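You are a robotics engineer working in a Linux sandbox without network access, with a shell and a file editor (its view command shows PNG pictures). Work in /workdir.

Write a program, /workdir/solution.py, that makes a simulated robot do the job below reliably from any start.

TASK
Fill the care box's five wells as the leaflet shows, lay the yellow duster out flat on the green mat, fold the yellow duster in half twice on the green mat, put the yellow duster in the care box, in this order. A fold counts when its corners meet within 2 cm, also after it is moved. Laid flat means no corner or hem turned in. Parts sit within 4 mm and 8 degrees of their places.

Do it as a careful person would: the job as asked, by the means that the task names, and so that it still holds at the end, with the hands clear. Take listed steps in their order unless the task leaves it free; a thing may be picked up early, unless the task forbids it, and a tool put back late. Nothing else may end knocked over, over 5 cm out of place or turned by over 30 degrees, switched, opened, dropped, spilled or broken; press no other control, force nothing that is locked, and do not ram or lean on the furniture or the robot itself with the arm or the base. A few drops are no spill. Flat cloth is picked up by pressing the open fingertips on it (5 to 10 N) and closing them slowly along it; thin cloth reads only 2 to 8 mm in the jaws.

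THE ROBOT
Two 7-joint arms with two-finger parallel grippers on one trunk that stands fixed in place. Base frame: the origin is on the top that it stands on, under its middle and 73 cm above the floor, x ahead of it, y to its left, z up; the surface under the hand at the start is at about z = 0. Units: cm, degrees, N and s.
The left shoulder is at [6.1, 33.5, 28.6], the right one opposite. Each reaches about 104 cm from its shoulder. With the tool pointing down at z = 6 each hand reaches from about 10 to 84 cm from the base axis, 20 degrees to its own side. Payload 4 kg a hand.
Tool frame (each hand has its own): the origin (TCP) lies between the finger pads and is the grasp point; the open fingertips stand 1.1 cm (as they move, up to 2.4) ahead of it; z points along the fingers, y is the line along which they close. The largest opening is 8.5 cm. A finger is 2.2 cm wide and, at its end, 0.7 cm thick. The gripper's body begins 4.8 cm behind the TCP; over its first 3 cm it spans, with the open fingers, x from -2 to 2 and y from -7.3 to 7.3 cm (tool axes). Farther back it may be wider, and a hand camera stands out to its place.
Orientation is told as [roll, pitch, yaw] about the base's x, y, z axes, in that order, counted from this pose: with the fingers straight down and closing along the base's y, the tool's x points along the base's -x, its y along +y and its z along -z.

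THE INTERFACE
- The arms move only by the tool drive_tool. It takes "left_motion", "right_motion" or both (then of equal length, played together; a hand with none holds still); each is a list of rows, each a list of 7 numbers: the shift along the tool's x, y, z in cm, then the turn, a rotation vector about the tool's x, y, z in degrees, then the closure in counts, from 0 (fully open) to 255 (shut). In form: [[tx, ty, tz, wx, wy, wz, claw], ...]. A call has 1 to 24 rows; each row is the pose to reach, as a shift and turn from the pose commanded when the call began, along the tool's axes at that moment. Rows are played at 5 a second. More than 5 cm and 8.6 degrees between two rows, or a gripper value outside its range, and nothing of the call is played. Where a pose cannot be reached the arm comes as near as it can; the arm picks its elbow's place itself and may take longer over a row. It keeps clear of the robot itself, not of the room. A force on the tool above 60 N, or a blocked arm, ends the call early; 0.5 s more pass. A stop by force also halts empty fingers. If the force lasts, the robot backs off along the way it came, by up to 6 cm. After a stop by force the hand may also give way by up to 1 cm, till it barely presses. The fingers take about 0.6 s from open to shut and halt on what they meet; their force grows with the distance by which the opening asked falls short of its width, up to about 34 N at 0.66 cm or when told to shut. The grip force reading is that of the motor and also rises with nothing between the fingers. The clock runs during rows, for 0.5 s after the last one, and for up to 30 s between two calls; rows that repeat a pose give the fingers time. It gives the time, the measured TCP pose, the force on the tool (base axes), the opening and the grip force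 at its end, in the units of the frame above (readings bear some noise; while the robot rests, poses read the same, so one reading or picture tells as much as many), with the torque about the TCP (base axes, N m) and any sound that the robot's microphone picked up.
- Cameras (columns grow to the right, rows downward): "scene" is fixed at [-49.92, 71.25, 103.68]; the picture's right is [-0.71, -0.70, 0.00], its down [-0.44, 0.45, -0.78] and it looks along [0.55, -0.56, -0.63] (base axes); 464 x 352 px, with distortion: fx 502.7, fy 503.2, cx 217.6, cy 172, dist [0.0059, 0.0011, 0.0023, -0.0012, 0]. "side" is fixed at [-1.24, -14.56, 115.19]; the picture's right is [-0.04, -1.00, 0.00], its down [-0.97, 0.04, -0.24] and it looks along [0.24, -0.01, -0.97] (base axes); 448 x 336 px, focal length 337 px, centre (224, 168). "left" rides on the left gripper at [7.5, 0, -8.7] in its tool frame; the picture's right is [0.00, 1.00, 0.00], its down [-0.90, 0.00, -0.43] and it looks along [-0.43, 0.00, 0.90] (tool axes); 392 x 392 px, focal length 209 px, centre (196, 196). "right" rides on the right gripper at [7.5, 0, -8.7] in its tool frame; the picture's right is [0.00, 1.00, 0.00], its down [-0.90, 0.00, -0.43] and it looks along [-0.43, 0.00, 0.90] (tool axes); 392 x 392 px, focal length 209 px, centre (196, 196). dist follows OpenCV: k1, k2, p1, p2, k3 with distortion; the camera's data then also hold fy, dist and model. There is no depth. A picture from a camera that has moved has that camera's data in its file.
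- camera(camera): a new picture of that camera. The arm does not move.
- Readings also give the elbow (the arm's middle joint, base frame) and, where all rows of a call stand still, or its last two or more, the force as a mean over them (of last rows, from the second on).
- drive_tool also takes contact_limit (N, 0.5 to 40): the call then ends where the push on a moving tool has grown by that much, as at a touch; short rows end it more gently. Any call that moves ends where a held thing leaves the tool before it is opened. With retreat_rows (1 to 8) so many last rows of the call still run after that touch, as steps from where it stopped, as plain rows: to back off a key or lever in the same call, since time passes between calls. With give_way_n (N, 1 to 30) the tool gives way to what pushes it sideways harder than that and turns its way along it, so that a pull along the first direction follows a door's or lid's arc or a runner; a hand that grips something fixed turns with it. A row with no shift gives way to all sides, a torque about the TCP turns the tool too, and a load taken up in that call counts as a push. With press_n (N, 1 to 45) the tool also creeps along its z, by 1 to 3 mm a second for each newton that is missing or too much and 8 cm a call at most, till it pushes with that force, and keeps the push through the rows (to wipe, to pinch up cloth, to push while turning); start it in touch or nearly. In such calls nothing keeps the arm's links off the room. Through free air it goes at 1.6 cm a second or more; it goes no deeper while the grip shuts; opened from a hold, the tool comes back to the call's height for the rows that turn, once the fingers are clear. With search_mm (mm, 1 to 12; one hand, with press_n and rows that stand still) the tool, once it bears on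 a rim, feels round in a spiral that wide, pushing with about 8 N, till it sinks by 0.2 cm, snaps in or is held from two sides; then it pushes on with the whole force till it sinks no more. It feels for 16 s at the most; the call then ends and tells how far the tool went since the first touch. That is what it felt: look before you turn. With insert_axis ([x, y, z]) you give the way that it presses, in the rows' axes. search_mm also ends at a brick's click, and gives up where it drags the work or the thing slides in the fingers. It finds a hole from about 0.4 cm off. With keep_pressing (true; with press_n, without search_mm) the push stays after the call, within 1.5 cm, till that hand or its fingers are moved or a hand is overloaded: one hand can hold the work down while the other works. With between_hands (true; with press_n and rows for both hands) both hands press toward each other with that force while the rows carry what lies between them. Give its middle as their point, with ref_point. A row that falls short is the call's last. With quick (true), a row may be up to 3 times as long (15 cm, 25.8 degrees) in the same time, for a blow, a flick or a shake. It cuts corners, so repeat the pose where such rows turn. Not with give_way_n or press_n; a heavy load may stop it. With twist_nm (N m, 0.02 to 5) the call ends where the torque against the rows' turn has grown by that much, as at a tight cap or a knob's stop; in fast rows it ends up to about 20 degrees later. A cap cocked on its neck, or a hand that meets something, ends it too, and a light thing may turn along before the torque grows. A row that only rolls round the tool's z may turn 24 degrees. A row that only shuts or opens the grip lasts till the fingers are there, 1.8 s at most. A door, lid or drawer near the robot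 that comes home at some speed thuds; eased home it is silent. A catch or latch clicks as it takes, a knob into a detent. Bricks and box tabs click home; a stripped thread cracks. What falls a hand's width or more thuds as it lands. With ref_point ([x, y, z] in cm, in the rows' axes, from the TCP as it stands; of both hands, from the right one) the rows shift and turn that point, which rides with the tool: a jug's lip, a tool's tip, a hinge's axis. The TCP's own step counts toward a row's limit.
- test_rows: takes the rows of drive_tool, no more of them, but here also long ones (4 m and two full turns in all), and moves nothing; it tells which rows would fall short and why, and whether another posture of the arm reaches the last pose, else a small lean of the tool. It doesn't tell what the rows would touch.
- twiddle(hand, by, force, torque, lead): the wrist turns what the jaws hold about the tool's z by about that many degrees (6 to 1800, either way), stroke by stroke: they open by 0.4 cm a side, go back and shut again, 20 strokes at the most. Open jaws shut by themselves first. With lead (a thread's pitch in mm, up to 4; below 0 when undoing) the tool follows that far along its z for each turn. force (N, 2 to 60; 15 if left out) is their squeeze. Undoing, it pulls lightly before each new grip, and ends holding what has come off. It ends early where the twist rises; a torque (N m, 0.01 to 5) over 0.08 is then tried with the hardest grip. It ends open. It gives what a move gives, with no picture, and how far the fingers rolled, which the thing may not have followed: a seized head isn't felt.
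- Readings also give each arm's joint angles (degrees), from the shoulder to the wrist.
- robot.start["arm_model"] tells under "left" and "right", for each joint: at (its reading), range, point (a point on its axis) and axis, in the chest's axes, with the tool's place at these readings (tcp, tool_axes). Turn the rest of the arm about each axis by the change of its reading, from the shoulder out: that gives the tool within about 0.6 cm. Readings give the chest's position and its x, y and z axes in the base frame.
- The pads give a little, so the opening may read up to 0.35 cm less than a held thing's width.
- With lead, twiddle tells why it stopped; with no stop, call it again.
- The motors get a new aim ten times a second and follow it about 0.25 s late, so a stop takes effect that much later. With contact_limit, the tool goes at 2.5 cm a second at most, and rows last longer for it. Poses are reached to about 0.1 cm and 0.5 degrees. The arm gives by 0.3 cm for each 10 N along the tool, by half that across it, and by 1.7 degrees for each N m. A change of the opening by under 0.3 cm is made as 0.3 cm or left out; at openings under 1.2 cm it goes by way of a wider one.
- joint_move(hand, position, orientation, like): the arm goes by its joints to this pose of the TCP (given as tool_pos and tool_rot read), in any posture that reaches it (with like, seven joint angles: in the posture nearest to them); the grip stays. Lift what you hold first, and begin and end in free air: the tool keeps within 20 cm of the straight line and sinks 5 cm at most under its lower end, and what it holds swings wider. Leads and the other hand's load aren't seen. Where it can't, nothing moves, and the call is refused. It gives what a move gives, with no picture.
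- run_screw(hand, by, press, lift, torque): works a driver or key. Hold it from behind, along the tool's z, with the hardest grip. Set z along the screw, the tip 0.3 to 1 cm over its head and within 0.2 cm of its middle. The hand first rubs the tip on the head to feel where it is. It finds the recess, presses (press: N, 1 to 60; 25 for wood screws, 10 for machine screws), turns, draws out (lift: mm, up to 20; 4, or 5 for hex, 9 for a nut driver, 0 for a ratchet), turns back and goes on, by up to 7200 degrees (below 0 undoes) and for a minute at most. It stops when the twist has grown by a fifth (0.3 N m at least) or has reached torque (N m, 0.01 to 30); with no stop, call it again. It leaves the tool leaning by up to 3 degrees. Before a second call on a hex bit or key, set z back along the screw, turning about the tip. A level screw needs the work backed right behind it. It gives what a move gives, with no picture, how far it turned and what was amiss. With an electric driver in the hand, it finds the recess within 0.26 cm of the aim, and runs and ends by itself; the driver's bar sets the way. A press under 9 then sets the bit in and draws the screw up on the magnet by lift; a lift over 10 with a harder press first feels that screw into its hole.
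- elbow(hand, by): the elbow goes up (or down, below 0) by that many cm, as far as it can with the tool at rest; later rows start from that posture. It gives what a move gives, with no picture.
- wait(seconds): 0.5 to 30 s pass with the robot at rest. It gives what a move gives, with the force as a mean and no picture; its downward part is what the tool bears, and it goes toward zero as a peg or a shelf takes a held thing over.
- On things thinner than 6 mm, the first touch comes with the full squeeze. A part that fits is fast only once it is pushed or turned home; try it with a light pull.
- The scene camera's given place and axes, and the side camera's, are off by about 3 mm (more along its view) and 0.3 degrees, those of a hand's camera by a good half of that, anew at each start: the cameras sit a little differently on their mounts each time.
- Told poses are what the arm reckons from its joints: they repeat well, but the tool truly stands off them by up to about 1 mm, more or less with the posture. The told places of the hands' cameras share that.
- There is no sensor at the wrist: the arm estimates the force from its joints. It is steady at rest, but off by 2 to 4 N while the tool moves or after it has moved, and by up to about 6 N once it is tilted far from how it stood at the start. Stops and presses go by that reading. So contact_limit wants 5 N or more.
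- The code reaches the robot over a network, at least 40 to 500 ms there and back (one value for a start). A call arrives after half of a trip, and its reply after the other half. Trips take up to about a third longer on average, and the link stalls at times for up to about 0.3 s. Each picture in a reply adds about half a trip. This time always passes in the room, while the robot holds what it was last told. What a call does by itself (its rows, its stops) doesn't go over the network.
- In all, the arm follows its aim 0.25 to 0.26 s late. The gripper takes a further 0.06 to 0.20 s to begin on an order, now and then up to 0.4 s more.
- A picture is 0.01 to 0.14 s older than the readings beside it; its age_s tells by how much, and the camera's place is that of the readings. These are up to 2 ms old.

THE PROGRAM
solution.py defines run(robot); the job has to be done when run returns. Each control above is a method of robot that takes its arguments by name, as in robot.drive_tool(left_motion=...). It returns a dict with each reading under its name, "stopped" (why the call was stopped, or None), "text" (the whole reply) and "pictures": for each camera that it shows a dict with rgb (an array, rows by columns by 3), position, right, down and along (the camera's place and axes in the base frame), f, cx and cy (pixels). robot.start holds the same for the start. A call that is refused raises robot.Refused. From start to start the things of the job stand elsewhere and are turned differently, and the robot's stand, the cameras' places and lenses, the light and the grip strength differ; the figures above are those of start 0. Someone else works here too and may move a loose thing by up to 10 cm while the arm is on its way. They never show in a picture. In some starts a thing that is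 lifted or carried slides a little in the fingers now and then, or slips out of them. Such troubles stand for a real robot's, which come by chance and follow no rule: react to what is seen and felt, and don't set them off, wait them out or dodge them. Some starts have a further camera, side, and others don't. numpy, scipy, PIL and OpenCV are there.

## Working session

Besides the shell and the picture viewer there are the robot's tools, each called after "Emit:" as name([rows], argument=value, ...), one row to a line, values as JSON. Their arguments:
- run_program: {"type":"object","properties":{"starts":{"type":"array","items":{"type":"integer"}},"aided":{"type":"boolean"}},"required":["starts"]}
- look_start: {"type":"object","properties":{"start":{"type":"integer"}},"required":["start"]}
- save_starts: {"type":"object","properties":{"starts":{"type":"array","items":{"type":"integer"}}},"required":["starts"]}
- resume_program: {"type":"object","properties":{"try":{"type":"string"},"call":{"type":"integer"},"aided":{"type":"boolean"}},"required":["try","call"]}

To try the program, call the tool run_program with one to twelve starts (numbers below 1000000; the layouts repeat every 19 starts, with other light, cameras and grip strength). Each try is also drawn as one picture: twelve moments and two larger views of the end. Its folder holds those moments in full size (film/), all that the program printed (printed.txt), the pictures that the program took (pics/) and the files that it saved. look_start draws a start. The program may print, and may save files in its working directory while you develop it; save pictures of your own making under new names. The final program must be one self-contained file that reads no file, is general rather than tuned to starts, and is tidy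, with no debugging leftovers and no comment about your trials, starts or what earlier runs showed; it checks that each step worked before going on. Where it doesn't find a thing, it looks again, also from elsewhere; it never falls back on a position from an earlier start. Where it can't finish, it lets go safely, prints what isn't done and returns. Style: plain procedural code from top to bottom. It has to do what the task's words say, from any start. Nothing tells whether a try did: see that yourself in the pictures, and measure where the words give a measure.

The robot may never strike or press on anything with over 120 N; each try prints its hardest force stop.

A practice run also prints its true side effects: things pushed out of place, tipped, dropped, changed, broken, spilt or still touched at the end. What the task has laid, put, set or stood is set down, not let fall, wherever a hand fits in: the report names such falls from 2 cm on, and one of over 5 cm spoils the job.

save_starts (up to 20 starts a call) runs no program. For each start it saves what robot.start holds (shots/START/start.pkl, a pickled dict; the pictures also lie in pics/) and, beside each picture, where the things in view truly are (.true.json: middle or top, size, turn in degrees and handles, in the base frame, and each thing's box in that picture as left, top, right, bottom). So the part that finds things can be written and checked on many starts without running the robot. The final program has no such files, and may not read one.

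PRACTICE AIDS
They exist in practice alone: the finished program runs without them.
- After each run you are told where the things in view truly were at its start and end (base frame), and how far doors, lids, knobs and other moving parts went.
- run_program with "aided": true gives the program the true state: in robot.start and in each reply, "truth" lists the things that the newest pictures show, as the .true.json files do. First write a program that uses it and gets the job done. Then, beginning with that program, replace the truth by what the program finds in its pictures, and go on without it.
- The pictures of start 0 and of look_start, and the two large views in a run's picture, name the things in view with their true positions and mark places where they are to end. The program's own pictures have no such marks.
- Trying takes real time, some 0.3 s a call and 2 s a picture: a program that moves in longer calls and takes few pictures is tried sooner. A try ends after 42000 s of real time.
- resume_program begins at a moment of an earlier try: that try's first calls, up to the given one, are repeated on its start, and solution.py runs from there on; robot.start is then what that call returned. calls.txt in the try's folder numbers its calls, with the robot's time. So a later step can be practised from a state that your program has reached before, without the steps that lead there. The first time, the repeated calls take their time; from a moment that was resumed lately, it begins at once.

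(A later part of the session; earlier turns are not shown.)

```bash
cd /workdir; cat s/cloth.py
```

```text
# ---------------------------------------------------------------- seeing the duster

SIDE = 31.2                                 # of the duster
NEAREST = 15.0                              # hanging cloth is clear of the robot's feet from here on
THIN, TWO_LAYERS = 0.1, 0.3                 # the least that the jaws read on it
CELL, PACE = 0.2, 0.25                      # grain of a top view; step along an outline


def on_mat(x, y, z=0):
    return S['mat'][0] + turn(UP, S['mat'][1]) @ [x, y, z]


def on_cloth(place, layers=1):
    return at(place, floor_under(place[None])[0] + 0.25 * layers - 0.1)


def yellow(rgb):
    r, g, b = np.moveaxis(blur(rgb, 0.8), -1, 0)
    excess = (r + g) / 2 - b
    purity = excess / (r + 10)
    core = (purity > 0.45) & (g > 0.65 * r) & (g < 1.05 * r) & (excess > 40)
    if core.sum() < 50:
        return core
    return (r > 0.97 * g) & (g > 0.65 * r) & ((excess > 0.5 * np.median(excess[core])) | (purity > 0.42) & (excess > 25))


def trace(pic, centre, z=0.4):
    """The duster in a picture: its outline counterclockwise, how creased it looks along that, and whether all is in view."""
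    steps = np.arange(-44, 44, CELL)
    places = np.stack(np.meshgrid(centre[0] + steps, centre[1] + steps, [z], indexing='ij'), axis=-1)[:, :, 0]
    uv = project(pic, places)
    rgb, shown = sample(pic['rgb'].astype(np.float32), uv), sample(pic['open'], uv) > 0.9
    mask = cv2.morphologyEx((yellow(rgb) & shown).astype(np.uint8), cv2.MORPH_CLOSE, np.ones((3, 3)))
    loop = max(cv2.findContours(mask, cv2.RETR_EXTERNAL, cv2.CHAIN_APPROX_NONE)[0], key=cv2.contourArea, default=None)
    if loop is None or cv2.contourArea(loop) * CELL ** 2 < 60:
        return None
    inner = cv2.erode(cv2.drawContours(np.zeros_like(mask), [loop], 0, 1, -1), np.ones((5, 5))).astype(np.float32)

    def local_mean(image, cm):
        return blur(image * inner, cm / CELL) / (blur(inner, cm / CELL) + 1e-6)

    tone = np.log(rgb + 25)
    creases = local_mean(sum(np.abs(local_mean(t, 0.3) - local_mean(t, 1.2)) for t in (tone[..., 1], tone[..., 2])), 2)
    cells = tuple(loop[::-1, 0, ::-1].T)
    line = ndimage.gaussian_filter1d(np.column_stack([places[cells], creases[cells]]), 1.5, axis=0, mode='wrap')
    line = line if area(line) > 0 else line[::-1]
    run = np.cumsum(np.linalg.norm((line - np.roll(line, 1, 0))[:, :2], axis=1))
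    line = np.stack([np.interp(np.arange(0, run[-1], PACE), run, column, period=run[-1]) for column in line.T], axis=1)
    return dict(outline=line[:, :3] * [1, 1, 0], creases=line[:, 3], whole=cv2.erode(shown * np.uint8(1), np.ones((5, 5)))[cells].all())


def area(outline):
    return float(np.sum(outline[:, 0] * np.roll(outline[:, 1], -1) - outline[:, 1] * np.roll(outline[:, 0], -1)) / 2)


def bends(outline, near, far):
    """At each point of an outline: the inner angle between the stretches near to far cm either way, and its middle heading."""
    back, on = (np.roll(outline, s * int(far / PACE), 0) - np.roll(outline, s * int(near / PACE), 0) for s in (1, -1))
    angle = np.degrees(np.arctan2(np.cross(on, back)[:, 2], (on * back).sum(axis=1))) % 360
    return angle, np.degrees(np.arctan2(on[:, 1], on[:, 0])) + angle / 2


def tips(outline):
    angle = bends(outline, 0, 2)[0]
    return np.flatnonzero((angle == ndimage.minimum_filter1d(angle, 21, mode='wrap')) & (angle < 145))


def rectangle(outline):
    """The least rectangle round an outline: its middle, its yaw, its depth along that and its width."""
    yaw = (cv2.minAreaRect(outline[:, :2].astype(np.float32))[2] + 45) % 90 - 45
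    local = outline @ turn(UP, yaw)
    return turn(UP, yaw) @ (local.max(axis=0) + local.min(axis=0)) / 2, yaw, *np.ptp(local, axis=0)[:2]


def corners(outline):
    """Where the lines along an outline's four sides meet: far left, near left, near right, far right."""
    ends = np.linalg.norm(frame(*rectangle(outline), 0, 99)[:, None] - outline, axis=2).argmin(axis=1)
    lines = []
    for a, b in zip(np.roll(ends, 1), ends):
        run = outline[(a + np.arange(10, max((b - a) % len(outline) - 10, 12))) % len(outline), :2]
        normal = np.linalg.svd(run - run.mean(axis=0))[2][1]
        lines.append([*normal, -normal @ run.mean(axis=0)])
    meets = np.cross(lines, np.roll(lines, -1, 0))
    return meets / (meets[:, 2:] + 1e-9) * [1, 1, 0]


def measures(outline):
    """An outline's sides (far, left, near, right), and how far it stays from each of their corners."""
    points = corners(outline)
    return np.linalg.norm(points - np.roll(points, 1, 0), axis=1), np.linalg.norm(points[:, None] - outline, axis=2).min(axis=1)


def lies_on_mat(outline):
    return np.abs((outline - S['mat'][0]) @ turn(UP, S['mat'][1]))[:, :2].max() < 21


def stand_by(hand):
    """Takes a hand off the mat."""
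    if hand == 'left':
        park(hand)
    else:
        travel(hand, leaning(hand, at([24, S['mat'][0][1] - 36], 24), 0))


def look_at_duster(centre, height=52, hand='left', tag='look'):
    """The whole duster from above. Looks from other places till it is in view."""
    z, elsewhere = max(centre[2], 0.4), [on_mat(-4, 26), on_mat(0, 0), on_mat(2, -30), on_mat(10, 24), on_mat(-16, 40)]
    for attempt in range(8):
        stand_by(other(hand))
        pose = eye_pose(hand, at(centre, height), 0, 8)
        shape = pose and travel(hand, pose) and trace(picture(hand, tag), centre, z)
        if shape and (shape['whole'] or attempt > 2):
            du(tag); log('area %.0f' % area(shape['outline']), 'sides, cuts', *(m.round(1) for m in measures(shape['outline'])))  #D
            for either in HANDS:
                straighten(either)
            return shape
        log('LOOK AGAIN', centre, bool(pose), bool(shape))  #D
        centre = rectangle(shape['outline'])[0] if shape else elsewhere[attempt % len(elsewhere)]
        hand, height = 'left' if centre[1] > on_mat(0, -20)[1] else 'right', min(height + 10, 52)
    raise Failed('the duster is nowhere to be seen')


# ---------------------------------------------------------------- holding cloth

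def at_tips(tip, R):
    """The pose in which the lowest edge of the fingertips is at the height of tip."""
    return tip - TIP * R[:, 2] + 1.1 * abs(R[2, 0]) * UP, R


def leaning(hand, tip, yaw, away=ORIGIN):
    """A pose for the fingertips, the wrist leaning by the vector away (degrees) and along the arm as its reach needs."""
    base = Rot.from_rotvec(np.cross(UP, away), degrees=True).as_matrix() @ downward(yaw)
    side, best = np.cross(tip - SHOULDER[hand], UP), (-np.inf, None)
    for angle in sorted(range(-44, 70, 2), key=abs):
        pose = at_tips(tip, turn(side, angle) @ base)
        best = max(best, (slack(hand, *pose), pose), key=lambda b: b[0])
        if best[0] > 1:
            break
    return best[1]


def limbs(hand, p, R):
    """Balls (x, y, z, radius) that cover a hand, its camera and its arm."""
    local = np.array([[0, 1.6, 0, 1.6], [0, -1.6, 0, 1.6], [0, 3.5, -5.5, 2.8], [0, -3.5, -5.5, 2.8], [7.5, 0, -10.5, 3.4],
                      *([0, 0, -z, 4.4] for z in (10, 15, 20, 25, WRIST))])
    q = np.radians(posture(hand, p, R)[0])
    wrist = p - WRIST * R[:, 2]
    elbow = SHOULDER[hand] + UPPER_ARM * (np.sin(q[1]) * way(heading(wrist - SHOULDER[hand])) + np.cos(q[1]) * UP)
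    return np.vstack([np.column_stack([p + local[:, :3] @ R.T, local[:, 3]]), np.linspace([*wrist, 4.6], [*elbow, 5], 6)[1:],
                      np.linspace([*elbow, 5], [*SHOULDER[hand], 5.5], 7)[1:]])


def hold_poses(hand, grip, keys):
    """A hand's poses for keys (middle, spin, widening) of a pair of hands; grip is its (offset from their middle, yaw)."""
    offset, yaw = grip
    span, poses = 2 * np.linalg.norm(offset), []
    for middle, spin, more in keys:
        out = turn(UP, spin) @ offset * 2 / max(span, 1)
        tip = middle + out * (span + more) / 2
        across = np.clip(1.8 * (tip[1] - 12), 0, 36) * np.clip((tip[2] - 1.2) / 7, 0, 1) * (hand == 'right') * out[0] ** 2
        poses.append(leaning(hand, tip, yaw + spin, out * np.clip(1.5 * (25 - span - more), 0, 19) + across * way(-90)))
    return poses


def pinch_choices(hand, spot, middle, keys, points):
    """The ways for a hand to pinch at a spot (place, closing line, strictness) and to follow keys, as (cost, pose, yaw, balls)."""
    place, closing, strictness = spot
    choices = []
    for yaw in closing + 90 + np.arange(0, 360, 15):
        cost = strictness * abs(wrap(2 * (yaw - closing - 90))) / 2
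        later = hold_poses(hand, (at(place - middle, 0), yaw), keys) if cost < 100 else None
        if later is None or any(slack(hand, *pose) < 0 or clearance(*pose, 4, points) < 0.5 for pose in later):
            continue
        rolls = [posture(hand, *pose)[0][6] for pose in later]
        for tilt in (0, 8, -8, 16, -16, 24, -24, 32, -32, 40):
            p, R = at_tips(place, downward(yaw, tilt))
            roll = np.array([posture(hand, p, R)[0][6]] + rolls)
            if (min(slack(hand, p + z * UP, R) for z in (0, 7)) >= 0 and np.abs(np.diff(roll)).max(initial=0) < 170
                    and clearance(p, R, 5, points) > 0.5):
                strain = abs(tilt) + 0.04 * np.abs(roll).max() + 0.5 * max(0, np.abs(roll).max() - 130)
                choices.append((cost + strain, (p, R), yaw, [limbs(hand, *pose) for pose in [(p, R)] + later]))
    return sorted(choices, key=lambda choice: choice[0])[:70]


def pinch_plans(spots, lift, lay, margin=5):
    """Ways for one hand or both to pinch at spots and to follow the keys of lift and lay clear of each other.

    The cheapest comes first; each of the others has a wrist turned differently.
    """
    middle, points = np.mean([spot[0] for spot in spots.values()], axis=0), obstacles()
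    choices = [pinch_choices(hand, spot, middle, [lift[-1], lay[-1]], points) for hand, spot in spots.items()]
    if not all(choices):
        return
    costs = sum(np.meshgrid(*([choice[0] for choice in c] for c in choices), indexing='ij'))
    yaws = np.array(np.meshgrid(*([choice[2] for choice in c] for c in choices), indexing='ij'))
    if len(choices) == 2:
        a, b = (np.array([choice[3] for choice in c]) for c in choices)
        room = np.array([(np.linalg.norm(balls[:, :, None, :3] - b[:, :, None, :, :3], axis=-1)
                          - balls[:, :, None, 3] - b[:, :, None, :, 3]).min(axis=(1, 2, 3)) for balls in a])
        costs = costs + np.where(room < 1.5, np.inf, 8 * np.maximum(0, margin - room))
    for _ in range(4):
        if costs.min() < np.inf:
            best = {hand: c[k] for hand, c, k in zip(spots, choices, np.unravel_index(np.argmin(costs), costs.shape))}
            yield dict(cost=costs.min(), lift=lift, lay=lay, poses={hand: choice[1] for hand, choice in best.items()},
                       grips={hand: (at(spots[hand][0] - middle, 0), choice[2]) for hand, choice in best.items()})
            costs[np.all([np.abs(wrap(y - choice[2])) < 40 for y, choice in zip(yaws, best.values())], axis=0)] = np.inf


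def reach_down(plan, gap):
    """Sets the fingertips just above the cloth, if the arms can follow the whole plan. Returns whether it did."""
    poses = plan['poses']
    log('GRIPS', *(p + TIP * R[:, 2] for p, R in poses.values()), 'cost %.0f spin %.0f' % (plan['cost'], plan['lift'][-1][1]), *[(round(wrap(g[1])), round(np.degrees(np.arcsin(poses[h][1][2, 0])))) for h, g in plan['grips'].items()])  #D
    ways = {}
    for hand, (p, R) in poses.items():
        beside = p + 9 * UP + unit(SHOULDER[hand] * [0, 1, 0]) * 10 * (len(poses) - 1)
        path = next(ways_to(hand, (beside if slack(hand, beside, R) > 0 else p + 9 * UP, R)), None)
        if path is None:
            return False
        ways[hand] = path[:-1] + [(p + 6 * UP, R, claw(gap))]
    return (reachable({hand: path + [poses[hand]] + hold_poses(hand, plan['grips'][hand], plan['lift'] + plan['lay'])
                       for hand, path in ways.items()})
            and move(ways, hold=2) and move({hand: [(p + 0.3 * UP, R)] for hand, (p, R) in poses.items()}, step=2.5))


def first_reached(plans, gap):
    return next((plan for plan in plans if reach_down(plan, gap)), None)


def pinch(hands, gap, force, pinning=None):
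    """Presses the open fingertips on the cloth, shuts them along it and lifts a little.

    With pinning, a direction for each hand, the finger on that side stays where it is and the other sweeps up to it.
    """
    for wait in (3, 0, 0):
        shares = [0] * wait + list(np.linspace(0, 1, 7)[1:]) + [1]
        closures = [claw(gap * (1 - f)) for f in shares[:-2]] + [SHUT] * 2
        if play({hand: [(S['aim'][hand][0] + f * gap / 2 * (pinning[hand] if pinning else 0), S['aim'][hand][1], c)
                        for f, c in zip(shares, closures)] for hand in hands}, press_n=force):
            break
        gap = max(reading(hand, 'finger_gap') for hand in hands)
    pinched = [reading(hand, 'finger_gap') for hand in hands]  #D
    play({hand: [(measured(hand)[0] + z * UP, S['aim'][hand][1], SHUT) for z in (0.2, 0.2, 0.7, 1.4, 2.2, 2.2)] for hand in hands})
    log('pinched', pinched, [reading(hand, 'finger_gap') for hand in hands], 'gap %.1f F %.0f' % (gap, force))  #D


def holds_cloth(hands):
    return all(reading(hand, 'finger_gap') > THIN for hand in hands)


def release(hands, gap=4.5):
    stay(hands, [claw(gap)] * 7, [0, 0, 0, 1, 3, 6, 10])


def take_cloth(poses, centre, gap, force):
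    """Pinches the cloth in each hand; one that finds none tries again farther in. Returns whether all hold some."""
    pinch(list(poses), gap, force)
    for hand, (p, R) in poses.items():
        for attempt in (1, 2, 3):
            if reading(hand, 'finger_gap') < 1.5 * THIN:
                stay([hand], [claw(gap + 0.3 * attempt)] * 3, [-0.8, -0.8, 0.5])
                move({hand: [(p + 0.5 * attempt * way(heading(centre - p)) + 0.3 * UP, R)]}, step=1)
                pinch([hand], gap + 0.3 * attempt, force + 2)
    if holds_cloth(poses):
        return True
    release(list(poses))
    return False


def swing(grips, keys, step=4.5, **options):
    """Takes the hands through keys (middle, spin, widening), also if one loses the cloth. Returns whether they got through."""
    fine = [keys[0]]
    for a, b in zip(keys, keys[1:]):
        count = int(np.ceil(max(np.linalg.norm(b[0] - a[0]) / 9, abs(b[1] - a[1]) / 20, abs(b[2] - a[2]) / 6, 0.1)))
        fine += [[u + (v - u) * (k + 1) / count for u, v in zip(a, b)] for k in range(count)]
    ways = {hand: hold_poses(hand, grip, fine) for hand, grip in grips.items()}
    for _ in range(3):
        if move(ways, step=step, **options):
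            return True
        if 'left the tool' not in S['last']['text'] or 'contact_limit' in options:
            break
        nearest = np.argmin(sum(np.linalg.norm([p - S['aim'][hand][0] for p, R in ways[hand]], axis=1) for hand in ways))
        ways = {hand: path[nearest:] for hand, path in ways.items()}
    return False


def lift_keys(start, top, spin, more=0):
< truncated lines 287-318 >
...dge that leaves a point of the outline counterclockwise (sense 1) or clockwise."""
    angle = bends(outline, 0.75, 4)[0][index]
    if angle < 65:
        place, inward = tip_spot(outline, index)
        return place, inward, 0.3
    run = outline[(index + sense * np.arange(4, 20)) % len(outline)]
    along = unit(run[-4:].mean(axis=0) - run[:4].mean(axis=0))
    inward = sense * np.cross(UP, along)
    start = run.mean(axis=0) + along * (along @ (outline[index] - run.mean(axis=0)))
    aside = np.clip(1.7 + depth / np.tan(np.radians(min(angle, 120))), 0.5, 3)
    return on_cloth(start + aside * along + depth * inward), heading(inward), strictness


def thin_ends(shape):
    """Points of the outline that stand out and look like one layer; the best first."""
    outline = shape['outline']
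    merit = np.linalg.norm(outline - outline.mean(axis=0), axis=1) - 200 * shape['creases']
    merit -= [max([0] + [9 - dist(point, place) for place in S['held']]) for point in outline]
    peaks = np.flatnonzero(merit == ndimage.maximum_filter1d(merit, 41, mode='wrap'))
    near = [min(tips(outline), key=lambda k: dist(outline[k], outline[peak]), default=peak) for peak in peaks]
    return [k if dist(outline[k], outline[peak]) < 3 else peak
            for _, k, peak in sorted(zip(-merit[peaks], near, peaks))]


def drag_out(shape):
    """Hangs the duster from one point and trails it across the mat, so that a corner comes last. Returns whether it did."""
    outline = shape['outline']
    places = [on_mat(2, y, z) for y, z in ((33, 45), (14, 32), (-11, 3), (-14, 1.2))]
    for index in thin_ends(shape)[:4]:
        place, inward = tip_spot(outline, index)
        plans = [plan for sense in (1, -1) for plan in lay_plans({'left': hem_spot(outline, index, sense, 2.3, 0.5)}, places, 0)]
        plan = first_reached(sorted(plans, key=lambda plan: plan['cost'])[:3], 3.6)
        if plan:
            S.update(held=[place], trail=90, repeats=0)
            if not take_cloth(plan['poses'], outline.mean(axis=0), 3.6, 7):
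                return False
            swing(plan['grips'], plan['lift'], hold=1)
            lay(plan['grips'], [(on_mat(2, 25, 41), 0, 0)] + plan['lay'])
            release(['left'])
            S['held'] = [places[-1]]
            return True
    return False


def hem_pairs(shape):
    """Stretches (cost, from, to) of the outline that may be a hem, with a corner at one end at least; the likeliest first."""
    outline, count, ends = shape['outline'], len(shape['outline']), tips(shape['outline'])
    doubt = 100 * shape['creases'] + 10
    doubt[ends] += np.minimum(0.3 * np.abs(bends(outline, 0, 2)[0][ends] - 100), 9) - 10
    depth = outline @ way(S['trail'])
    doubt[ends] -= 4 * (depth[ends] > depth.max() - 3)
    pairs = set()
    for a in ends:
        for sense in (1, -1):
            options = []
            for steps in range(int(14 / PACE), min(int(40 / PACE), count // 2)):
                run = (a + sense * np.arange(steps + 1)) % count
                b, chord = run[-1], outline[run[-1]] - outline[a]
                span = np.linalg.norm(chord)
                if 15 < span < 33.5 and (b in ends or steps % 6 == 0):
                    bulge = sense * np.cross(outline[run] - outline[a], chord / span)[:, 2]
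                    held = sum(any(dist(outline[k], place) < 7 for place in S['held']) for k in (a, b))
                    parallel = abs(chord @ way(S['trail'])) < 0.5 * span
                    cost = (doubt[a] + doubt[b] + 0.5 * min(doubt[a], doubt[b]) + 3 * bulge.max() - 3 * bulge.min()
                            + max(0, 30.5 - span) + (0, 0, 12)[held] + 5 * S['repeats'] * parallel * (span < 29.5)
                            + 15 * sum(dist(outline[k], place) < 5 for k in (a, b) for place in S['missed']))
                    options.append((round(cost, 1), *(a, b)[::sense]))
            pairs.update(sorted(options)[:1])
    return sorted(pairs)


def hem_plans(outline, a, b, depth):
    """The ways for both hands to take a stretch of the outline and to lay the duster out behind it, the stretch leading."""
    out = heading(outline[b] - outline[a]) - 90
    spots = [hem_spot(outline, k, sense, depth, 0.8 if area(outline) > 0.55 * SIDE ** 2 else 0.5) for k, sense in ((a, 1), (b, -1))]
    span = dist(spots[0][0], spots[1][0])
    length = float(np.hypot(27.7, max(0, 27 - span)))
    for toward, (right, left) in ((0, spots), (180, spots[::-1])):
        spin = wrap(toward - out)
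        x = max(on_mat(13.5, 0)[0], NEAREST + length + 9) if toward == 0 else max(on_mat(-13.5, 0)[0], NEAREST + 6)
        places = lay_way(at([x, on_mat(0, max(span, 24) / 2 - 14)[1]], 0), toward, length, length + 9)
        for plan in lay_plans({'left': left, 'right': right}, places, spin) if abs(spin) < 125 else ():
            yield dict(plan, cost=plan['cost'] + 0.1 * abs(spin), span=span, toward=toward, ends=outline[[a, b]])


def draw_taut(plan):
    """Moves the left hand away from the right one till the cloth pulls on that. Returns by how much."""
    top, spin, _ = plan['lift'][-1]
    most, rest = 33 - plan['span'], reading('right', 'wrist_force')[1]
    p, R = measured('left')
    for _ in range(3):
        done = swing({'left': plan['grips']['left']}, [(top + most / 2 * way(90), spin, most)], step=0.5, contact_limit=5)
        pull = reading('right', 'wrist_force')[1] - rest
        log('pull %.1f' % pull, [reading(h, 'finger_gap') for h in HANDS])  #D
        if done or pull > 1.3 or not holds_cloth(HANDS):
            break
    after = measured('left')
    more = (after[0] + TIP * after[1][:, 2] - p - TIP * R[:, 2])[1]
    log('taut %.1f -> %.1f' % (plan['span'], plan['span'] + more))  #D
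    return more - 0.8


def leave_hem(toward):
    """Opens the jaws on a hem that they have laid. If they are square to it they first tip it outward."""
    square = holds_cloth(HANDS) and all(abs(S['aim'][hand][1][0, 1]) > 0.9 for hand in HANDS)
    tipping = turn(way(toward - 90), 25 * square)
    move({hand: [at_tips(at(p + TIP * R[:, 2], 1.05), tipping @ R)] for hand, (p, R) in S['aim'].items()}, step=0.7)
    out = tipping @ way(toward) * square
    play({hand: [(p + gap / 2 * out + z * UP, R, claw(gap)) for gap, z in zip([1.5, 3] + [4.5] * 6, (0, 0, 0, 0, 1, 3, 6, 10))]
          for hand, (p, R) in S['aim'].items()})


def smooth_corners(outline):
    """Strokes the corners flat, two at a time: the inner finger holds the cloth down, the outer one slides out over the corner."""
    points = corners(outline)
    gaps = [1.3] * 2 + list(np.linspace(1.3, 6.8, 10)) + [6.8] * 2
    for pair in ((0, 3), (1, 2)):
        outs = {hand: unit(points[k] - points.mean(axis=0)) for hand, k in zip(HANDS, pair)}
        spots = {hand: (on_cloth(points[k] - 5.5 * outs[hand]), heading(outs[hand]), 2) for hand, k in zip(HANDS, pair)}
        keys = [(at(spots['left'][0] + spots['right'][0], 16) / 2, 0, 0)]
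        if first_reached(pinch_plans(spots, keys, keys), gaps[0]):
            play({hand: [(p + (gap - gaps[0]) / 2 * outs[hand] - 0.15 * max(0, gap - 4) * UP, R, claw(gap)) for gap in gaps]
                  for hand, (p, R) in S['aim'].items()}, press_n=4)
            stay(HANDS, [claw(gaps[-1])] * 4, [1, 3, 6, 10])


def lay_out(shape, gap, force, inset):
    """Lifts the duster by its likeliest hem, draws that taut and lays the rest out behind it. Returns whether it did."""
    outline, plans = shape['outline'], []
    for cost, a, b in hem_pairs(shape)[:5]:
        if sum(rank < cost for rank, plan in plans) < 6:
            plans += [(cost + 0.08 * plan['cost'], plan) for plan in hem_plans(outline, a, b, gap / 2 + inset)]
    plan = first_reached((plan for _, plan in sorted(plans, key=lambda p: p[0])[:12]), gap)
    if plan is None:
        return False
    log('LAY span %.1f to %d' % (plan['span'], plan['toward']), 'var', gap, force, inset)  #D
    if not take_cloth(plan['poses'], outline.mean(axis=0), gap, force):
        S['missed'] += list(plan['ends'])
        return False
    swing(plan['grips'], plan['lift'], hold=2)
    more = draw_taut(plan) if plan['span'] < 26.8 and holds_cloth(HANDS) else np.clip(27.9 - plan['span'], 0.2, 0.6)
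    du('hang')  #D
    lay(plan['grips'], [(at(place, max(place[2], 2.3)) + more / 2 * way(90), spin, more) for place, spin, _ in plan['lay']])
    du('laid')  #D
    leave_hem(plan['toward'])
    S.update(held=[measured(hand)[0] for hand in HANDS], trail=plan['toward'] + 180, missed=[],
             repeats=(S['repeats'] if abs(plan['lift'][-1][1]) < 40 else 0) + 1)
    return True


def is_flat(outline, allowance):
    sides, cuts = measures(outline)
    return (sides.min() > 30 - allowance and cuts.max() < 0.9 + allowance and area(outline) > 940 - 25 * allowance
            and lies_on_mat(outline))


def spread(shape):
    """Lays the duster out flat on the mat. Returns its outline.

    Where a lay brings no gain the jaws had several layers, so the next one takes another bite.
    """
    S.update(held=[], missed=[], trail=90, repeats=0)
    bites = ((4.2, 7, 0.3), (2.8, 5, 0), (3, 4, 1.2))
    lays = stalls = smoothings = 0
    for _ in range(30):
        if area(shape['outline']) > 915 and measures(shape['outline'])[0].min() > 29:
            smooth_corners(shape['outline'])
            shape = look_at_duster(on_mat(0, 0), tag='smooth')
            if is_flat(shape['outline'], min(0.1 * smoothings, 0.4)):
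                return shape['outline']
            smoothings += 1
        share = area(shape['outline']) / SIDE ** 2
        hang = share < 0.45 and lays % 4 == 0 or len(S['missed']) > 4
        done = drag_out(shape) if hang else lay_out(shape, *(bites[stalls * S['sense'] % 3] if share < 0.7 else (4.2, 7, -0.1)))
        if not done:
            S['missed'] += [ORIGIN]
        elif hang:
            S['missed'] = []
        lays = lays + done if share < 0.45 else 1
        shape = look_at_duster(on_mat(2, 5 * hang) if done else rectangle(shape['outline'])[0], tag='op')
        stalls = 0 if hang or area(shape['outline']) / SIDE ** 2 > share + 0.15 else stalls + 1
    raise Failed('the duster does not come to lie flat')


# ---------------------------------------------------------------- folding and stowing the duster

def take_ridge(poses, gap, force, least):
    """Pinches a ridge up with both hands. One that has too little strokes it flat again and presses harder."""
    pinch(HANDS, gap, force)
    for hand, (p, R) in poses.items():
        for more in (5, 10):
            if reading(hand, 'finger_gap') < least[hand]:
                move({hand: [(p, R)]}, step=1)
                stay([hand], [S['claw'][hand]] * 3 + [claw(g) for g in np.linspace(1.3, gap, 4)], press_n=force)
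                pinch([hand], gap, force + more)
    return holds_cloth(HANDS)


def fold(left, right, places, gap, force, least):
    """Lifts the duster at two spots, so that its halves hang together, and lays it down with that crease leading."""
    closing = heading(left - right) - 90
    spots = {'left': (left, closing, 5), 'right': (right, closing, 5)}
    spin = wrap(heading(places[-1] - places[0]) - closing)
    plan = first_reached((plan for margin in (6, 9) for plan in lay_plans(spots, places, spin, 0.2, margin)), gap)
    if plan is None:
        return
    if take_ridge(plan['poses'], gap, force, least):
        du('ridge')  #D
        swing(plan['grips'], plan['lift'], step=3.2, hold=1)
        du('hang')  #D
        lay(plan['grips'], plan['lay'])
        du('laid')  #D
    release(HANDS, 5)


def fold_once(outline):
    """Folds the flat duster across. The middle of each side is measured from the hem that was not pinched."""
    far_left, near_left, near_right, far_right = corners(outline)
    sense = -np.sign(way(S['trail'])[0])
    left, right = ((far + near) / 2 + sense * unit(far - near) * max(0, SIDE - dist(far, near)) / 2
                   for far, near in ((far_left, near_left), (far_right, near_right)))
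    inward = 2 * unit(right - left)
    fold(on_cloth(left + inward), on_cloth(right - inward), lay_way(on_mat(11, -3), 0, 14.2 + (4.6 - S['gap1']) / 4, 28), S['gap1'], 7,
         {'left': 1.5 * THIN, 'right': 1.5 * THIN})
    return look_at_duster(on_mat(4.6, -3), 38, tag='fold1')


def fold_again(outline):
    """Folds the strip in half; the right hand, at its open side, must have both layers."""
    far_left, near_left, near_right, far_right = corners(outline)
    far, near = (far_left + far_right) / 2, (near_left + near_right) / 2
    inward = unit(near - far)
    fold(on_cloth(far + 2.3 * inward, 2), on_cloth(near - 2 * inward, 2), lay_way(on_mat(4.6, -16), -90, 14.4, 28), 3, 18,
         {'left': 1.5 * THIN, 'right': TWO_LAYERS})
    return look_at_duster(on_mat(4.6, -10, 0.7), 30, 'right', tag='fold2')


def is_folded(outline, depth, width):
    sides, cuts = measures(outline)
    return np.abs(sides - [width, depth, width, depth]).max() < 2.5 and cuts.max() < 2.5


def stow(outline):
    """Takes the packet by its second crease, one finger holding it down while the other sweeps up, and trails it into the box."""
    far_left, near_left, near_right, far_right = corners(outline)
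    yaw = heading(far_right - near_right)
    place = on_cloth((far_right + near_right) / 2 + 1.6 * way(yaw + 90), 3)
    p, R = at_tips(place, turn(way(yaw), 7) @ downward(yaw))
    keys = [(in_box([3.1, y, z]), S['box'][1] - yaw, 0) for y, z in ((10, 8), (0, 7), (-4, 4), (-6, 2.4))]
    plan = dict(cost=0, poses={'right': (p, R)}, grips={'right': (ORIGIN, yaw)}, lift=[(at(place, 6), 0, 0)], lay=keys)
    if reach_down(plan, 4.6):
        pinch(['right'], 4.6, 14, {'right': way(yaw + 90)})
        if holds_cloth(['right']):
            swing(plan['grips'], plan['lift'] + keys, step=2.5)
        release(['right'], 5)
    return look_at_duster(in_box([3.1, 0, 1.4]), 34, 'right', tag='stow')


def lies_in_box(outline):
    local = (outline - in_box([3.1, 0, 0])) @ turn(UP, S['box'][1])
    return (np.abs(local[:, :2]) < [10.3, 11.9]).all()


def put_duster_away():
    """Spreads, folds and stows the duster. Where a step goes wrong it begins again with the spreading."""
    shape = look_at_duster(on_mat(-8, 33), 46, tag='heap')
    for _ in range(4):
        S['done'] = 1
        outline = spread(shape)
        log('RESULT flat')  #D
        S['done'] = 2
        shape = fold_once(outline)
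        pairs('fold1')  #D
        if not is_folded(shape['outline'], SIDE / 2, SIDE):
            continue
        shape = fold_again(shape['outline'])
        pairs('fold2')  #D
        for _ in range(3):
            if is_folded(shape['outline'], SIDE / 2, SIDE / 2) and lies_on_mat(shape['outline']):
                S['done'] = 3
                shape = stow(shape['outline'])
                pairs('stow')  #D
                if is_folded(shape['outline'], SIDE / 2, SIDE / 2) and lies_in_box(shape['outline']):
                    return
    raise Failed('the duster does not stay folded')
```

```bash
cd /workdir; cat s/motion.py s/debug.py s/main.py
```

```text
"""Fills the care box's wells, spreads the duster, folds it twice and puts it in the box."""
import cv2
import numpy as np
from scipy import ndimage, spatial
from scipy.spatial.transform import Rotation as Rot

UP = np.array([0.0, 0.0, 1.0])
HANDS = ('left', 'right')
SHOULDER = {'left': np.array([6.0, 33.0, 28.6]), 'right': np.array([6.0, -33.0, 28.6])}
UPPER_ARM, FOREARM, WRIST = 42.1, 31.4, 30.95
TIP = 2.35                                  # fingertips ahead of the TCP, jaws half shut or less
EYE = np.array([7.5, 0.0, -8.7])            # hand camera in the tool frame
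ZERO_POSE = np.diag([-1.0, 1.0, -1.0])
SHUT = 255

S = {}                                      # robot, newest readings, commanded poses, things found


class Failed(Exception):
    """A step could not be done."""


# ---------------------------------------------------------------- geometry

def unit(v):
    return np.asarray(v, float) / np.linalg.norm(v)


def wrap(angle):
    return (angle + 180) % 360 - 180


def heading(v):
    return float(np.degrees(np.arctan2(v[1], v[0])))


def way(angle):
    return np.array([np.cos(np.radians(angle)), np.sin(np.radians(angle)), 0.0])


def at(p, z):
    return np.array([p[0], p[1], z], float)


def dist(a, b):
    return float(np.hypot(a[0] - b[0], a[1] - b[1]))


def turn(axis, angle):
    return Rot.from_rotvec(unit(axis) * angle, degrees=True).as_matrix()


def downward(yaw, tilt=0):
    """Tool axes with the camera on the side yaw, the fingers tilted toward that side about their closing line."""
    c, s = np.cos(np.radians(tilt)), np.sin(np.radians(tilt))
    return np.stack([c * way(yaw) + s * UP, way(yaw - 90), s * way(yaw) - c * UP], axis=1)


def lean_and_yaw(R):
    axis = np.cross(-UP, R[:, 2])
    size = np.linalg.norm(axis)
    lean = axis / size * np.arctan2(size, -R[2, 2]) if size > 1e-9 else axis
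    return lean, heading(Rot.from_rotvec(-lean).apply(R[:, 0]))


def ring(centre, radius, z, count=16):
    a = np.linspace(0, 2 * np.pi, count, endpoint=False)
    return np.stack([centre[0] + radius * np.cos(a), centre[1] + radius * np.sin(a), np.full(count, float(z))], axis=1)


def frame(centre, yaw, length, width, z, step=1.0):
    """Points along the sides of a level rectangle, counterclockwise."""
    corners = [at(centre, z) + u * length / 2 * way(yaw) + v * width / 2 * way(yaw + 90)
               for u, v in ((1, 1), (-1, 1), (-1, -1), (1, -1), (1, 1))]
    return np.vstack([np.linspace(a, b, int(np.ceil(dist(a, b) / step)), endpoint=False)
                      for a, b in zip(corners, corners[1:])])


# ---------------------------------------------------------------- the arms

def posture(hand, p, R):
    """Elbow-up joint angles for a pose, and the distance from shoulder to wrist."""
    w = p - WRIST * R[:, 2] - SHOULDER[hand]
    span = np.linalg.norm(w)
    a, b, d = UPPER_ARM, FOREARM, np.clip(span, 12, UPPER_ARM + FOREARM - 0.01)
    q1 = np.arctan2(w[1], w[0])
    q2 = np.arccos(w[2] / span) - np.arccos((a * a + d * d - b * b) / (2 * a * d))
    q4 = np.pi - np.arccos((a * a + b * b - d * d) / (2 * a * b))
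    M = (turn(UP, np.degrees(q1)) @ turn([0, 1, 0], np.degrees(q2 + q4))).T @ R * [-1, -1, 1]
    q5, q6, q7 = np.arctan2(M[1, 2], M[0, 2]), np.arccos(np.clip(M[2, 2], -1, 1)), np.arctan2(M[2, 1], -M[2, 0])
    s = 1 if hand == 'left' else -1
    return np.degrees([-s * q1, q2, 0, q4, s * q5, q6, s * q7]), span


def slack(hand, p, R):
    """How far inside its comfortable range the arm is at a pose, in cm; below 0 when outside."""
    q, span = posture(hand, p, R)
    return min(span - 27.5, 70.5 - span, (105 - q[5]) / 3, (166 - abs(q[6])) / 8, (150 - abs(q[4])) / 8)


def reading(hand, name):
    return S['last'][hand + '_' + name]


def measured(hand):
    R = Rot.from_euler('xyz', reading(hand, 'tool_rot'), degrees=True).as_matrix() @ ZERO_POSE
    return np.array(reading(hand, 'tool_pos'), float), R


def claw(gap):
    return float(np.interp(gap, [0, 4.17, 5.24, 8.52], [229, 126.5, 100, 0]))


def begin(robot):
    S.update(robot=robot, last=robot.start, parts={}, seated=set(), done=0)
    if 'clock' not in robot.start: S['last'] = robot.wait(seconds=0.5)  #D
    S['aim'] = {hand: measured(hand) for hand in HANDS}
    S['claw'] = {hand: claw(reading(hand, 'finger_gap')) for hand in HANDS}


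def rows_for(hand, path):
    p0, R0 = S['aim'][hand]
    return [[*map(float, R0.T @ (p - p0)), *map(float, Rot.from_matrix(R0.T @ R).as_rotvec(degrees=True)), float(c)]
            for p, R, c in path]


def play(paths, **options):
    """Plays rows, given for each hand as (position, axes, closure). Returns whether all were reached.

    Rows count from the commanded pose. The note of that is set right whenever a hand has come to rest.
    """
    count = max(len(path) for path in paths.values())
    for k in range(0, count, 24):
        part = {hand: (path + path[-1:] * (count - len(path)))[k:k + 24] for hand, path in paths.items()}
        reply = S['last'] = S['robot'].drive_tool(**{h + '_motion': rows_for(h, part[h]) for h in part}, **options)
        S['calls'] += 1  #D
        short = bool(reply['stopped']) or 'short' in reply['text']
        if short: log('SHORT', *[measured(h)[0] for h in part], ' '.join(l[:130] for l in said(reply) if 'allow a turn' not in l))  #D
        for hand, path in part.items():
            p, R, S['claw'][hand] = path[-1]
            here, axes = measured(hand)
            resting = len(path) > 1 and np.allclose(path[-2][0], p) and np.allclose(path[-2][1], R)
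            if not short and 'press_n' not in options and np.linalg.norm(here - p) > 0.6: log('LAG', hand, p, here - p)  #D
            if 'press_n' in options and not reply['stopped']:
                p, R = here + 0.03 * options['press_n'] * axes[:, 2], axes
            elif short or resting:
                p, R = here, axes
            S['aim'][hand] = (p, R)
        if short:
            return False
    return True


def move(ways, step=4.5, hold=0, **options):
    """Moves the hands together through waypoints (position, axes[, closure])."""
    count = max(len(w) for w in ways.values())
    points = {hand: [(*S['aim'][hand], S['claw'][hand])] for hand in ways}
    for hand, w in ways.items():
        for goal in w + w[-1:] * (count - len(w)):
            points[hand].append((goal[0], goal[1], goal[2] if len(goal) > 2 else points[hand][-1][2]))
    spins = {h: [Rot.from_matrix(a[1].T @ b[1]).as_rotvec() for a, b in zip(P, P[1:])] for h, P in points.items()}
    costs = [max(max(np.linalg.norm(P[i + 1][0] - P[i][0]) / step, np.degrees(np.linalg.norm(spins[h][i])) / 8, 1e-3)
                 for h, P in points.items()) for i in range(count)]
    ends = np.concatenate([[0], np.cumsum(costs)])
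    paths = {hand: [] for hand in ways}
    for t in np.linspace(0, ends[-1], int(np.ceil(ends[-1])) + 1)[1:]:
        i = min(np.searchsorted(ends, t) - 1, count - 1)
        f = (t - ends[i]) / costs[i]
        for hand, P in points.items():
            R = P[i][1] @ Rot.from_rotvec(spins[hand][i] * f).as_matrix()
            paths[hand].append((P[i][0] + f * (P[i + 1][0] - P[i][0]), R, P[i + 1][2]))
    return play({hand: path + path[-1:] * hold for hand, path in paths.items()}, **options)


def stay(hands, closures, rises=None, **options):
    """Works the jaws on the spot, or straight above it."""
    rises = [0] * len(closures) if rises is None else rises
    return play({h: [(S['aim'][h][0] + z * UP, S['aim'][h][1], c) for c, z in zip(closures, rises)] for h in hands},
                **options)


def settle(hand, pose, step=2.5):
    """Brings a hand to rest at a pose, as exactly as its readings tell."""
    for _ in range(3):
        move({hand: [pose]}, step=step, hold=2)
        if np.linalg.norm(S['aim'][hand][0] - pose[0]) < 0.06:
            break


def reachable(ways):
    """Whether the hands can go together through their poses."""
    S['calls'] += 1  #D
    try:
        text = S['robot'].test_rows(**{hand + '_motion': rows_for(hand, [(*pose[:2], 0) for pose in poses])
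                                       for hand, poses in ways.items()})['text']
    except S['robot'].Refused as e:
        log('TEST REFUSED', e)  #D
        return False
    if 'short' in text: log('TEST', text[:200])  #D
    return 'short' not in text


def route(hand, start, goal, bow=0, count=8):
    """Waypoints on which the wrist swings round the shoulder and the last joint keeps off its stop, bowed sideways."""
    ends = []
    for p, R in (start, goal):
        w = p - WRIST * R[:, 2] - SHOULDER[hand]
        lean, yaw = lean_and_yaw(R)
        ends.append([np.hypot(w[0], w[1]), heading(w), p[2], wrap(yaw - heading(w)), *turn(UP, -heading(w)) @ lean])
    poses = []
    for k, (radius, bearing, z, yaw, *lean) in enumerate(np.linspace(*ends, count + 1)[1:], 1):
        R = turn(UP, bearing) @ Rot.from_rotvec(lean).as_matrix() @ downward(yaw)
        aside = bow * np.sin(np.pi * k / count) * way(heading(goal[0] - start[0]) + 90)
        poses.append((at(SHOULDER[hand] + radius * way(bearing) + WRIST * R[:, 2] + aside, z), R))
    return poses


def raised(pose, z):
    return at(pose[0], max(pose[0][2], z)), pose[1]


def repose(hand, pose):
    """Goes to a pose by the joints, ending elbow-up. Returns whether the arm did."""
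    p, R = pose
    angles = Rot.from_matrix(R @ ZERO_POSE).as_euler('xyz', degrees=True)
    try:
        S['last'] = S['robot'].joint_move(hand=hand, position=p.tolist(), orientation=angles.tolist(),
                                          like=posture(hand, p, R)[0].tolist())
    except S['robot'].Refused as e:
        log('REFUSED', hand, p, e)  #D
        return False
    S['calls'] += 1  #D
    S['last'] = S['robot'].wait(seconds=0.5)
    S['calls'] += 1  #D
    S['aim'][hand] = measured(hand)
    return np.linalg.norm(S['aim'][hand][0] - p) < 1.5


def askew(hand):
    """How far the joints have wandered from the elbow-up posture, in degrees."""
    return np.abs(posture(hand, *measured(hand))[0] - reading(hand, 'joint angles')).max()


def straighten(hand):
    """Brings an arm whose hand is in free air back to the elbow-up posture, if it has wandered far from it."""
    if askew(hand) > 60:
        show(hand, 'ASKEW')  #D
        side = SHOULDER[hand] * [0, 1, 0] / 33
        places = [np.array([x, 0, z]) + y * side for x, y, z in ((42, 42, 34), (26, 68, 34), (50, 24, 36))]
        any(repose(hand, pose) for pose in [S['aim'][hand]] + [(p, downward(heading(p - SHOULDER[hand]))) for p in places])


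def ways_to(hand, goal, height=16, count=8):
    """Lists of waypoints to a pose, clear of the leaflet and no lower than height on the way."""
    start = raised(S['aim'][hand], height)
    for bow in (0, 12, -12, 24, -24):
        path = route(hand, start, raised(goal, height), bow, count)
        if all(clearance(*pose, 8.5, leaflet()) > 0.5 for pose in path):
            yield [start] + path + [goal]


def free_way(hand, goal, height=16):
    """The first way to a pose that the arm can follow, or None."""
    return next((path for path in ways_to(hand, goal, height) if reachable({hand: path})), None)


def travel(hand, goal, height=16):
    """Takes an empty hand to a pose, opening it on the way. Returns whether it got there."""
    path = free_way(hand, goal, height)
    if path and move({hand: path[:1] + [(*pose, 0) for pose in path[1:]]}):
        return True
    move({hand: [raised(S['aim'][hand], 26)]})
    stay([hand], [0])
    return repose(hand, raised(goal, 26)) and move({hand: [goal]})


def park(hand):
    """Takes a hand out of the other one's way."""
    p, yaw = ([36, 52, 30], 25) if hand == 'left' else ([24, -70, 32], -60)
    pose = np.array(p, float), downward(yaw)
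    if np.linalg.norm(S['aim'][hand][0] - p) > 3:
        travel(hand, pose)
    straighten(hand)


def other(hand):
    return HANDS[hand == 'left']


def eye_pose(hand, eye, yaw, tilt=0):
    """The pose that puts a hand's camera at eye, or as near below it as the arm reaches."""
    for drop in range(0, 30, 2):
        for more in (0, 6, 12, 18, 24):
            R = downward(yaw, tilt + more)
            z = eye[2] - drop
            p = at(eye, z) - way(yaw) * z * np.tan(np.radians(more)) - R @ EYE
            if slack(hand, p, R) >= 0:
                return p, R
    return None


def picture(hand, tag=None):
    reply = S['robot'].camera(camera=hand)
    keep(reply, hand, tag)  #D
    return study(reply['pictures'][hand], measured(hand), reading(hand, 'finger_gap'))


import pickle, time
np.set_printoptions(precision=2, suppress=True, linewidth=200)
T0 = time.time(); S.update(calls=0, n=0, truth={})
def log(*a):
    with open('log.txt', 'a') as f:
        print('[%5.1f|%4.0f|%d]' % (S['last']['clock'], time.time() - T0, S['calls']), *a, file=f)
def said(r):
    return [l for l in r['text'].split('\n') if not l.startswith(('left_', 'right_', 'chest', 'clock', 'truth'))]
def keep(r, cam, tag):
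    S['calls'] += 1; S['n'] += 1
    for t in r.get('truth') or []: S['truth'][t['name'] + (' top' if 'top' in t else '')] = t
    pickle.dump({'pic': r['pictures'][cam], 'truth': r.get('truth'), 'read': {k: v for k, v in S['last'].items() if k not in ('pictures', 'truth', 'text')}}, open('p%02d_%s.pkl' % (S['n'], tag or cam), 'wb'))
def show(h, tag=''):
    r = S['last']
    log(tag, h, r[h + '_tool_pos'], 'F', r[h + '_wrist_force'], 'gap', r[h + '_finger_gap'], 'gf', r[h + '_grip_force'], 'q', np.round(r[h + '_joint angles']).astype(int))
def shows(hands, tag=''):
    for h in hands: show(h, tag)
def true(name):
    for t in S['last'].get('truth') or []: S['truth'][t['name'] + (' top' if 'top' in t else '')] = t
    return S['truth'].get(name)
def du(tag=''):
    t = true('yellow duster')
    if t: log(tag, 'duster', t['own_corners'], t['top_z'], t['lies_open'])
NAMES = {'jar': 'beeswax jar', 'bottle': 'oak oil bottle', 'green pot': 'green touch-up pot', 'blue pot': 'blue touch-up pot', 'cork': 'cork block'}
def told(name):
    t = true(NAMES[name])
    log('found', name, S['parts'][name], t and (t['centre'], t['yaw'], t['tilt']), np.round(S['fit'][:2], 2))


def pairs(tag):
    t = true('yellow duster')
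    if t:
        C = np.array(t['own_corners']); log('RESULT', tag, sorted(round(float(np.linalg.norm(C[i] - C[j])), 1) for i in range(4) for j in range(i)))


# ---------------------------------------------------------------- the job

STEPS = ('fill the wells', 'lay the duster out flat', 'fold it twice', 'put it in the box')


def let_go_safely():
    """Lowers whatever a hand still holds till it rests, opens the hand and lifts it clear."""
    for hand in HANDS:
        p, R = S['aim'][hand] = measured(hand)
        gap = reading(hand, 'finger_gap')
        if S['claw'][hand] == SHUT and gap > THIN:
            move({hand: [(at(p, TIP + 1), R)]}, step=0.5, contact_limit=6)
            let_go(hand, min(gap + 2, 8.5))
        move({hand: [raised(S['aim'][hand], 20)]})


def run(robot):
    begin(robot)
    key = int(round(robot.start['right_tool_pos'][0] * 100)); S.update(gap1=(3.0, 4.6)[key % 2], sense=(1, -1)[key // 2 % 2]); log('KEY', S['gap1'], S['sense'])  #D
    try:
        fill_wells()
        put_duster_away()
        log('DONE')  #D
    except (Failed, robot.Refused) as trouble:
        log('FAILED', trouble)  #D
        print(f"Not done: {', '.join(STEPS[S['done']:])} ({trouble}).")
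        let_go_safely()
```

```bash
cd /workdir; sed -n 283,322p s/cloth.py
```

```text
    return False


def lift_keys(start, top, spin, more=0):
    """Keys from the table up to top, turning by spin on the way."""
    return [(at(start, 8), 0, 0), (at(0.7 * start + 0.3 * top, 0.75 * top[2] + 1), 0.3 * spin, 0),
            (at(0.3 * start + 0.7 * top, top[2] + 1), 0.7 * spin, more), (top, spin, more)]


def lay_way(end, toward, length, run):
    """Places through which the top of a hanging cloth goes, so that its lower hem trails and it comes to lie straight."""
    return [at(end - s * way(toward), z) for s, z in ((run, length + 2.5), (run - 1, length + 0.9), (run - 9, length - 1.5), (3.5, 2.6), (0, 1.1))]


def lay_plans(spots, places, spin, more=0, margin=5):
    start = np.mean([spot[0] for spot in spots.values()], axis=0)
    return pinch_plans(spots, lift_keys(start, places[0], spin, more), [(place, spin, more) for place in places[1:]], margin)


def lay(grips, keys):
    """Draws the hanging cloth down onto the table."""
    if not swing(grips, keys, step=3.2):
        swing(grips, keys[-1:], step=3.2)


# ---------------------------------------------------------------- spreading the duster

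def tip_spot(outline, index):
    """A place for a pinch just inside a point of the outline, and the heading inward there."""
    angle, inward = (values[index] for values in bends(outline, 0.75, 4))
    depth = np.clip(1.7 / np.sin(np.radians(min(angle, 180)) / 2), 1.9, 3)
    return on_cloth(outline[index] + depth * way(inward)), inward


def hem_spot(outline, index, sense, depth, strictness):
    """A spot for a pinch across the edge that leaves a point of the outline counterclockwise (sense 1) or clockwise."""
    angle = bends(outline, 0.75, 4)[0][index]
    if angle < 65:
        place, inward = tip_spot(outline, index)
        return place, inward, 0.3
```

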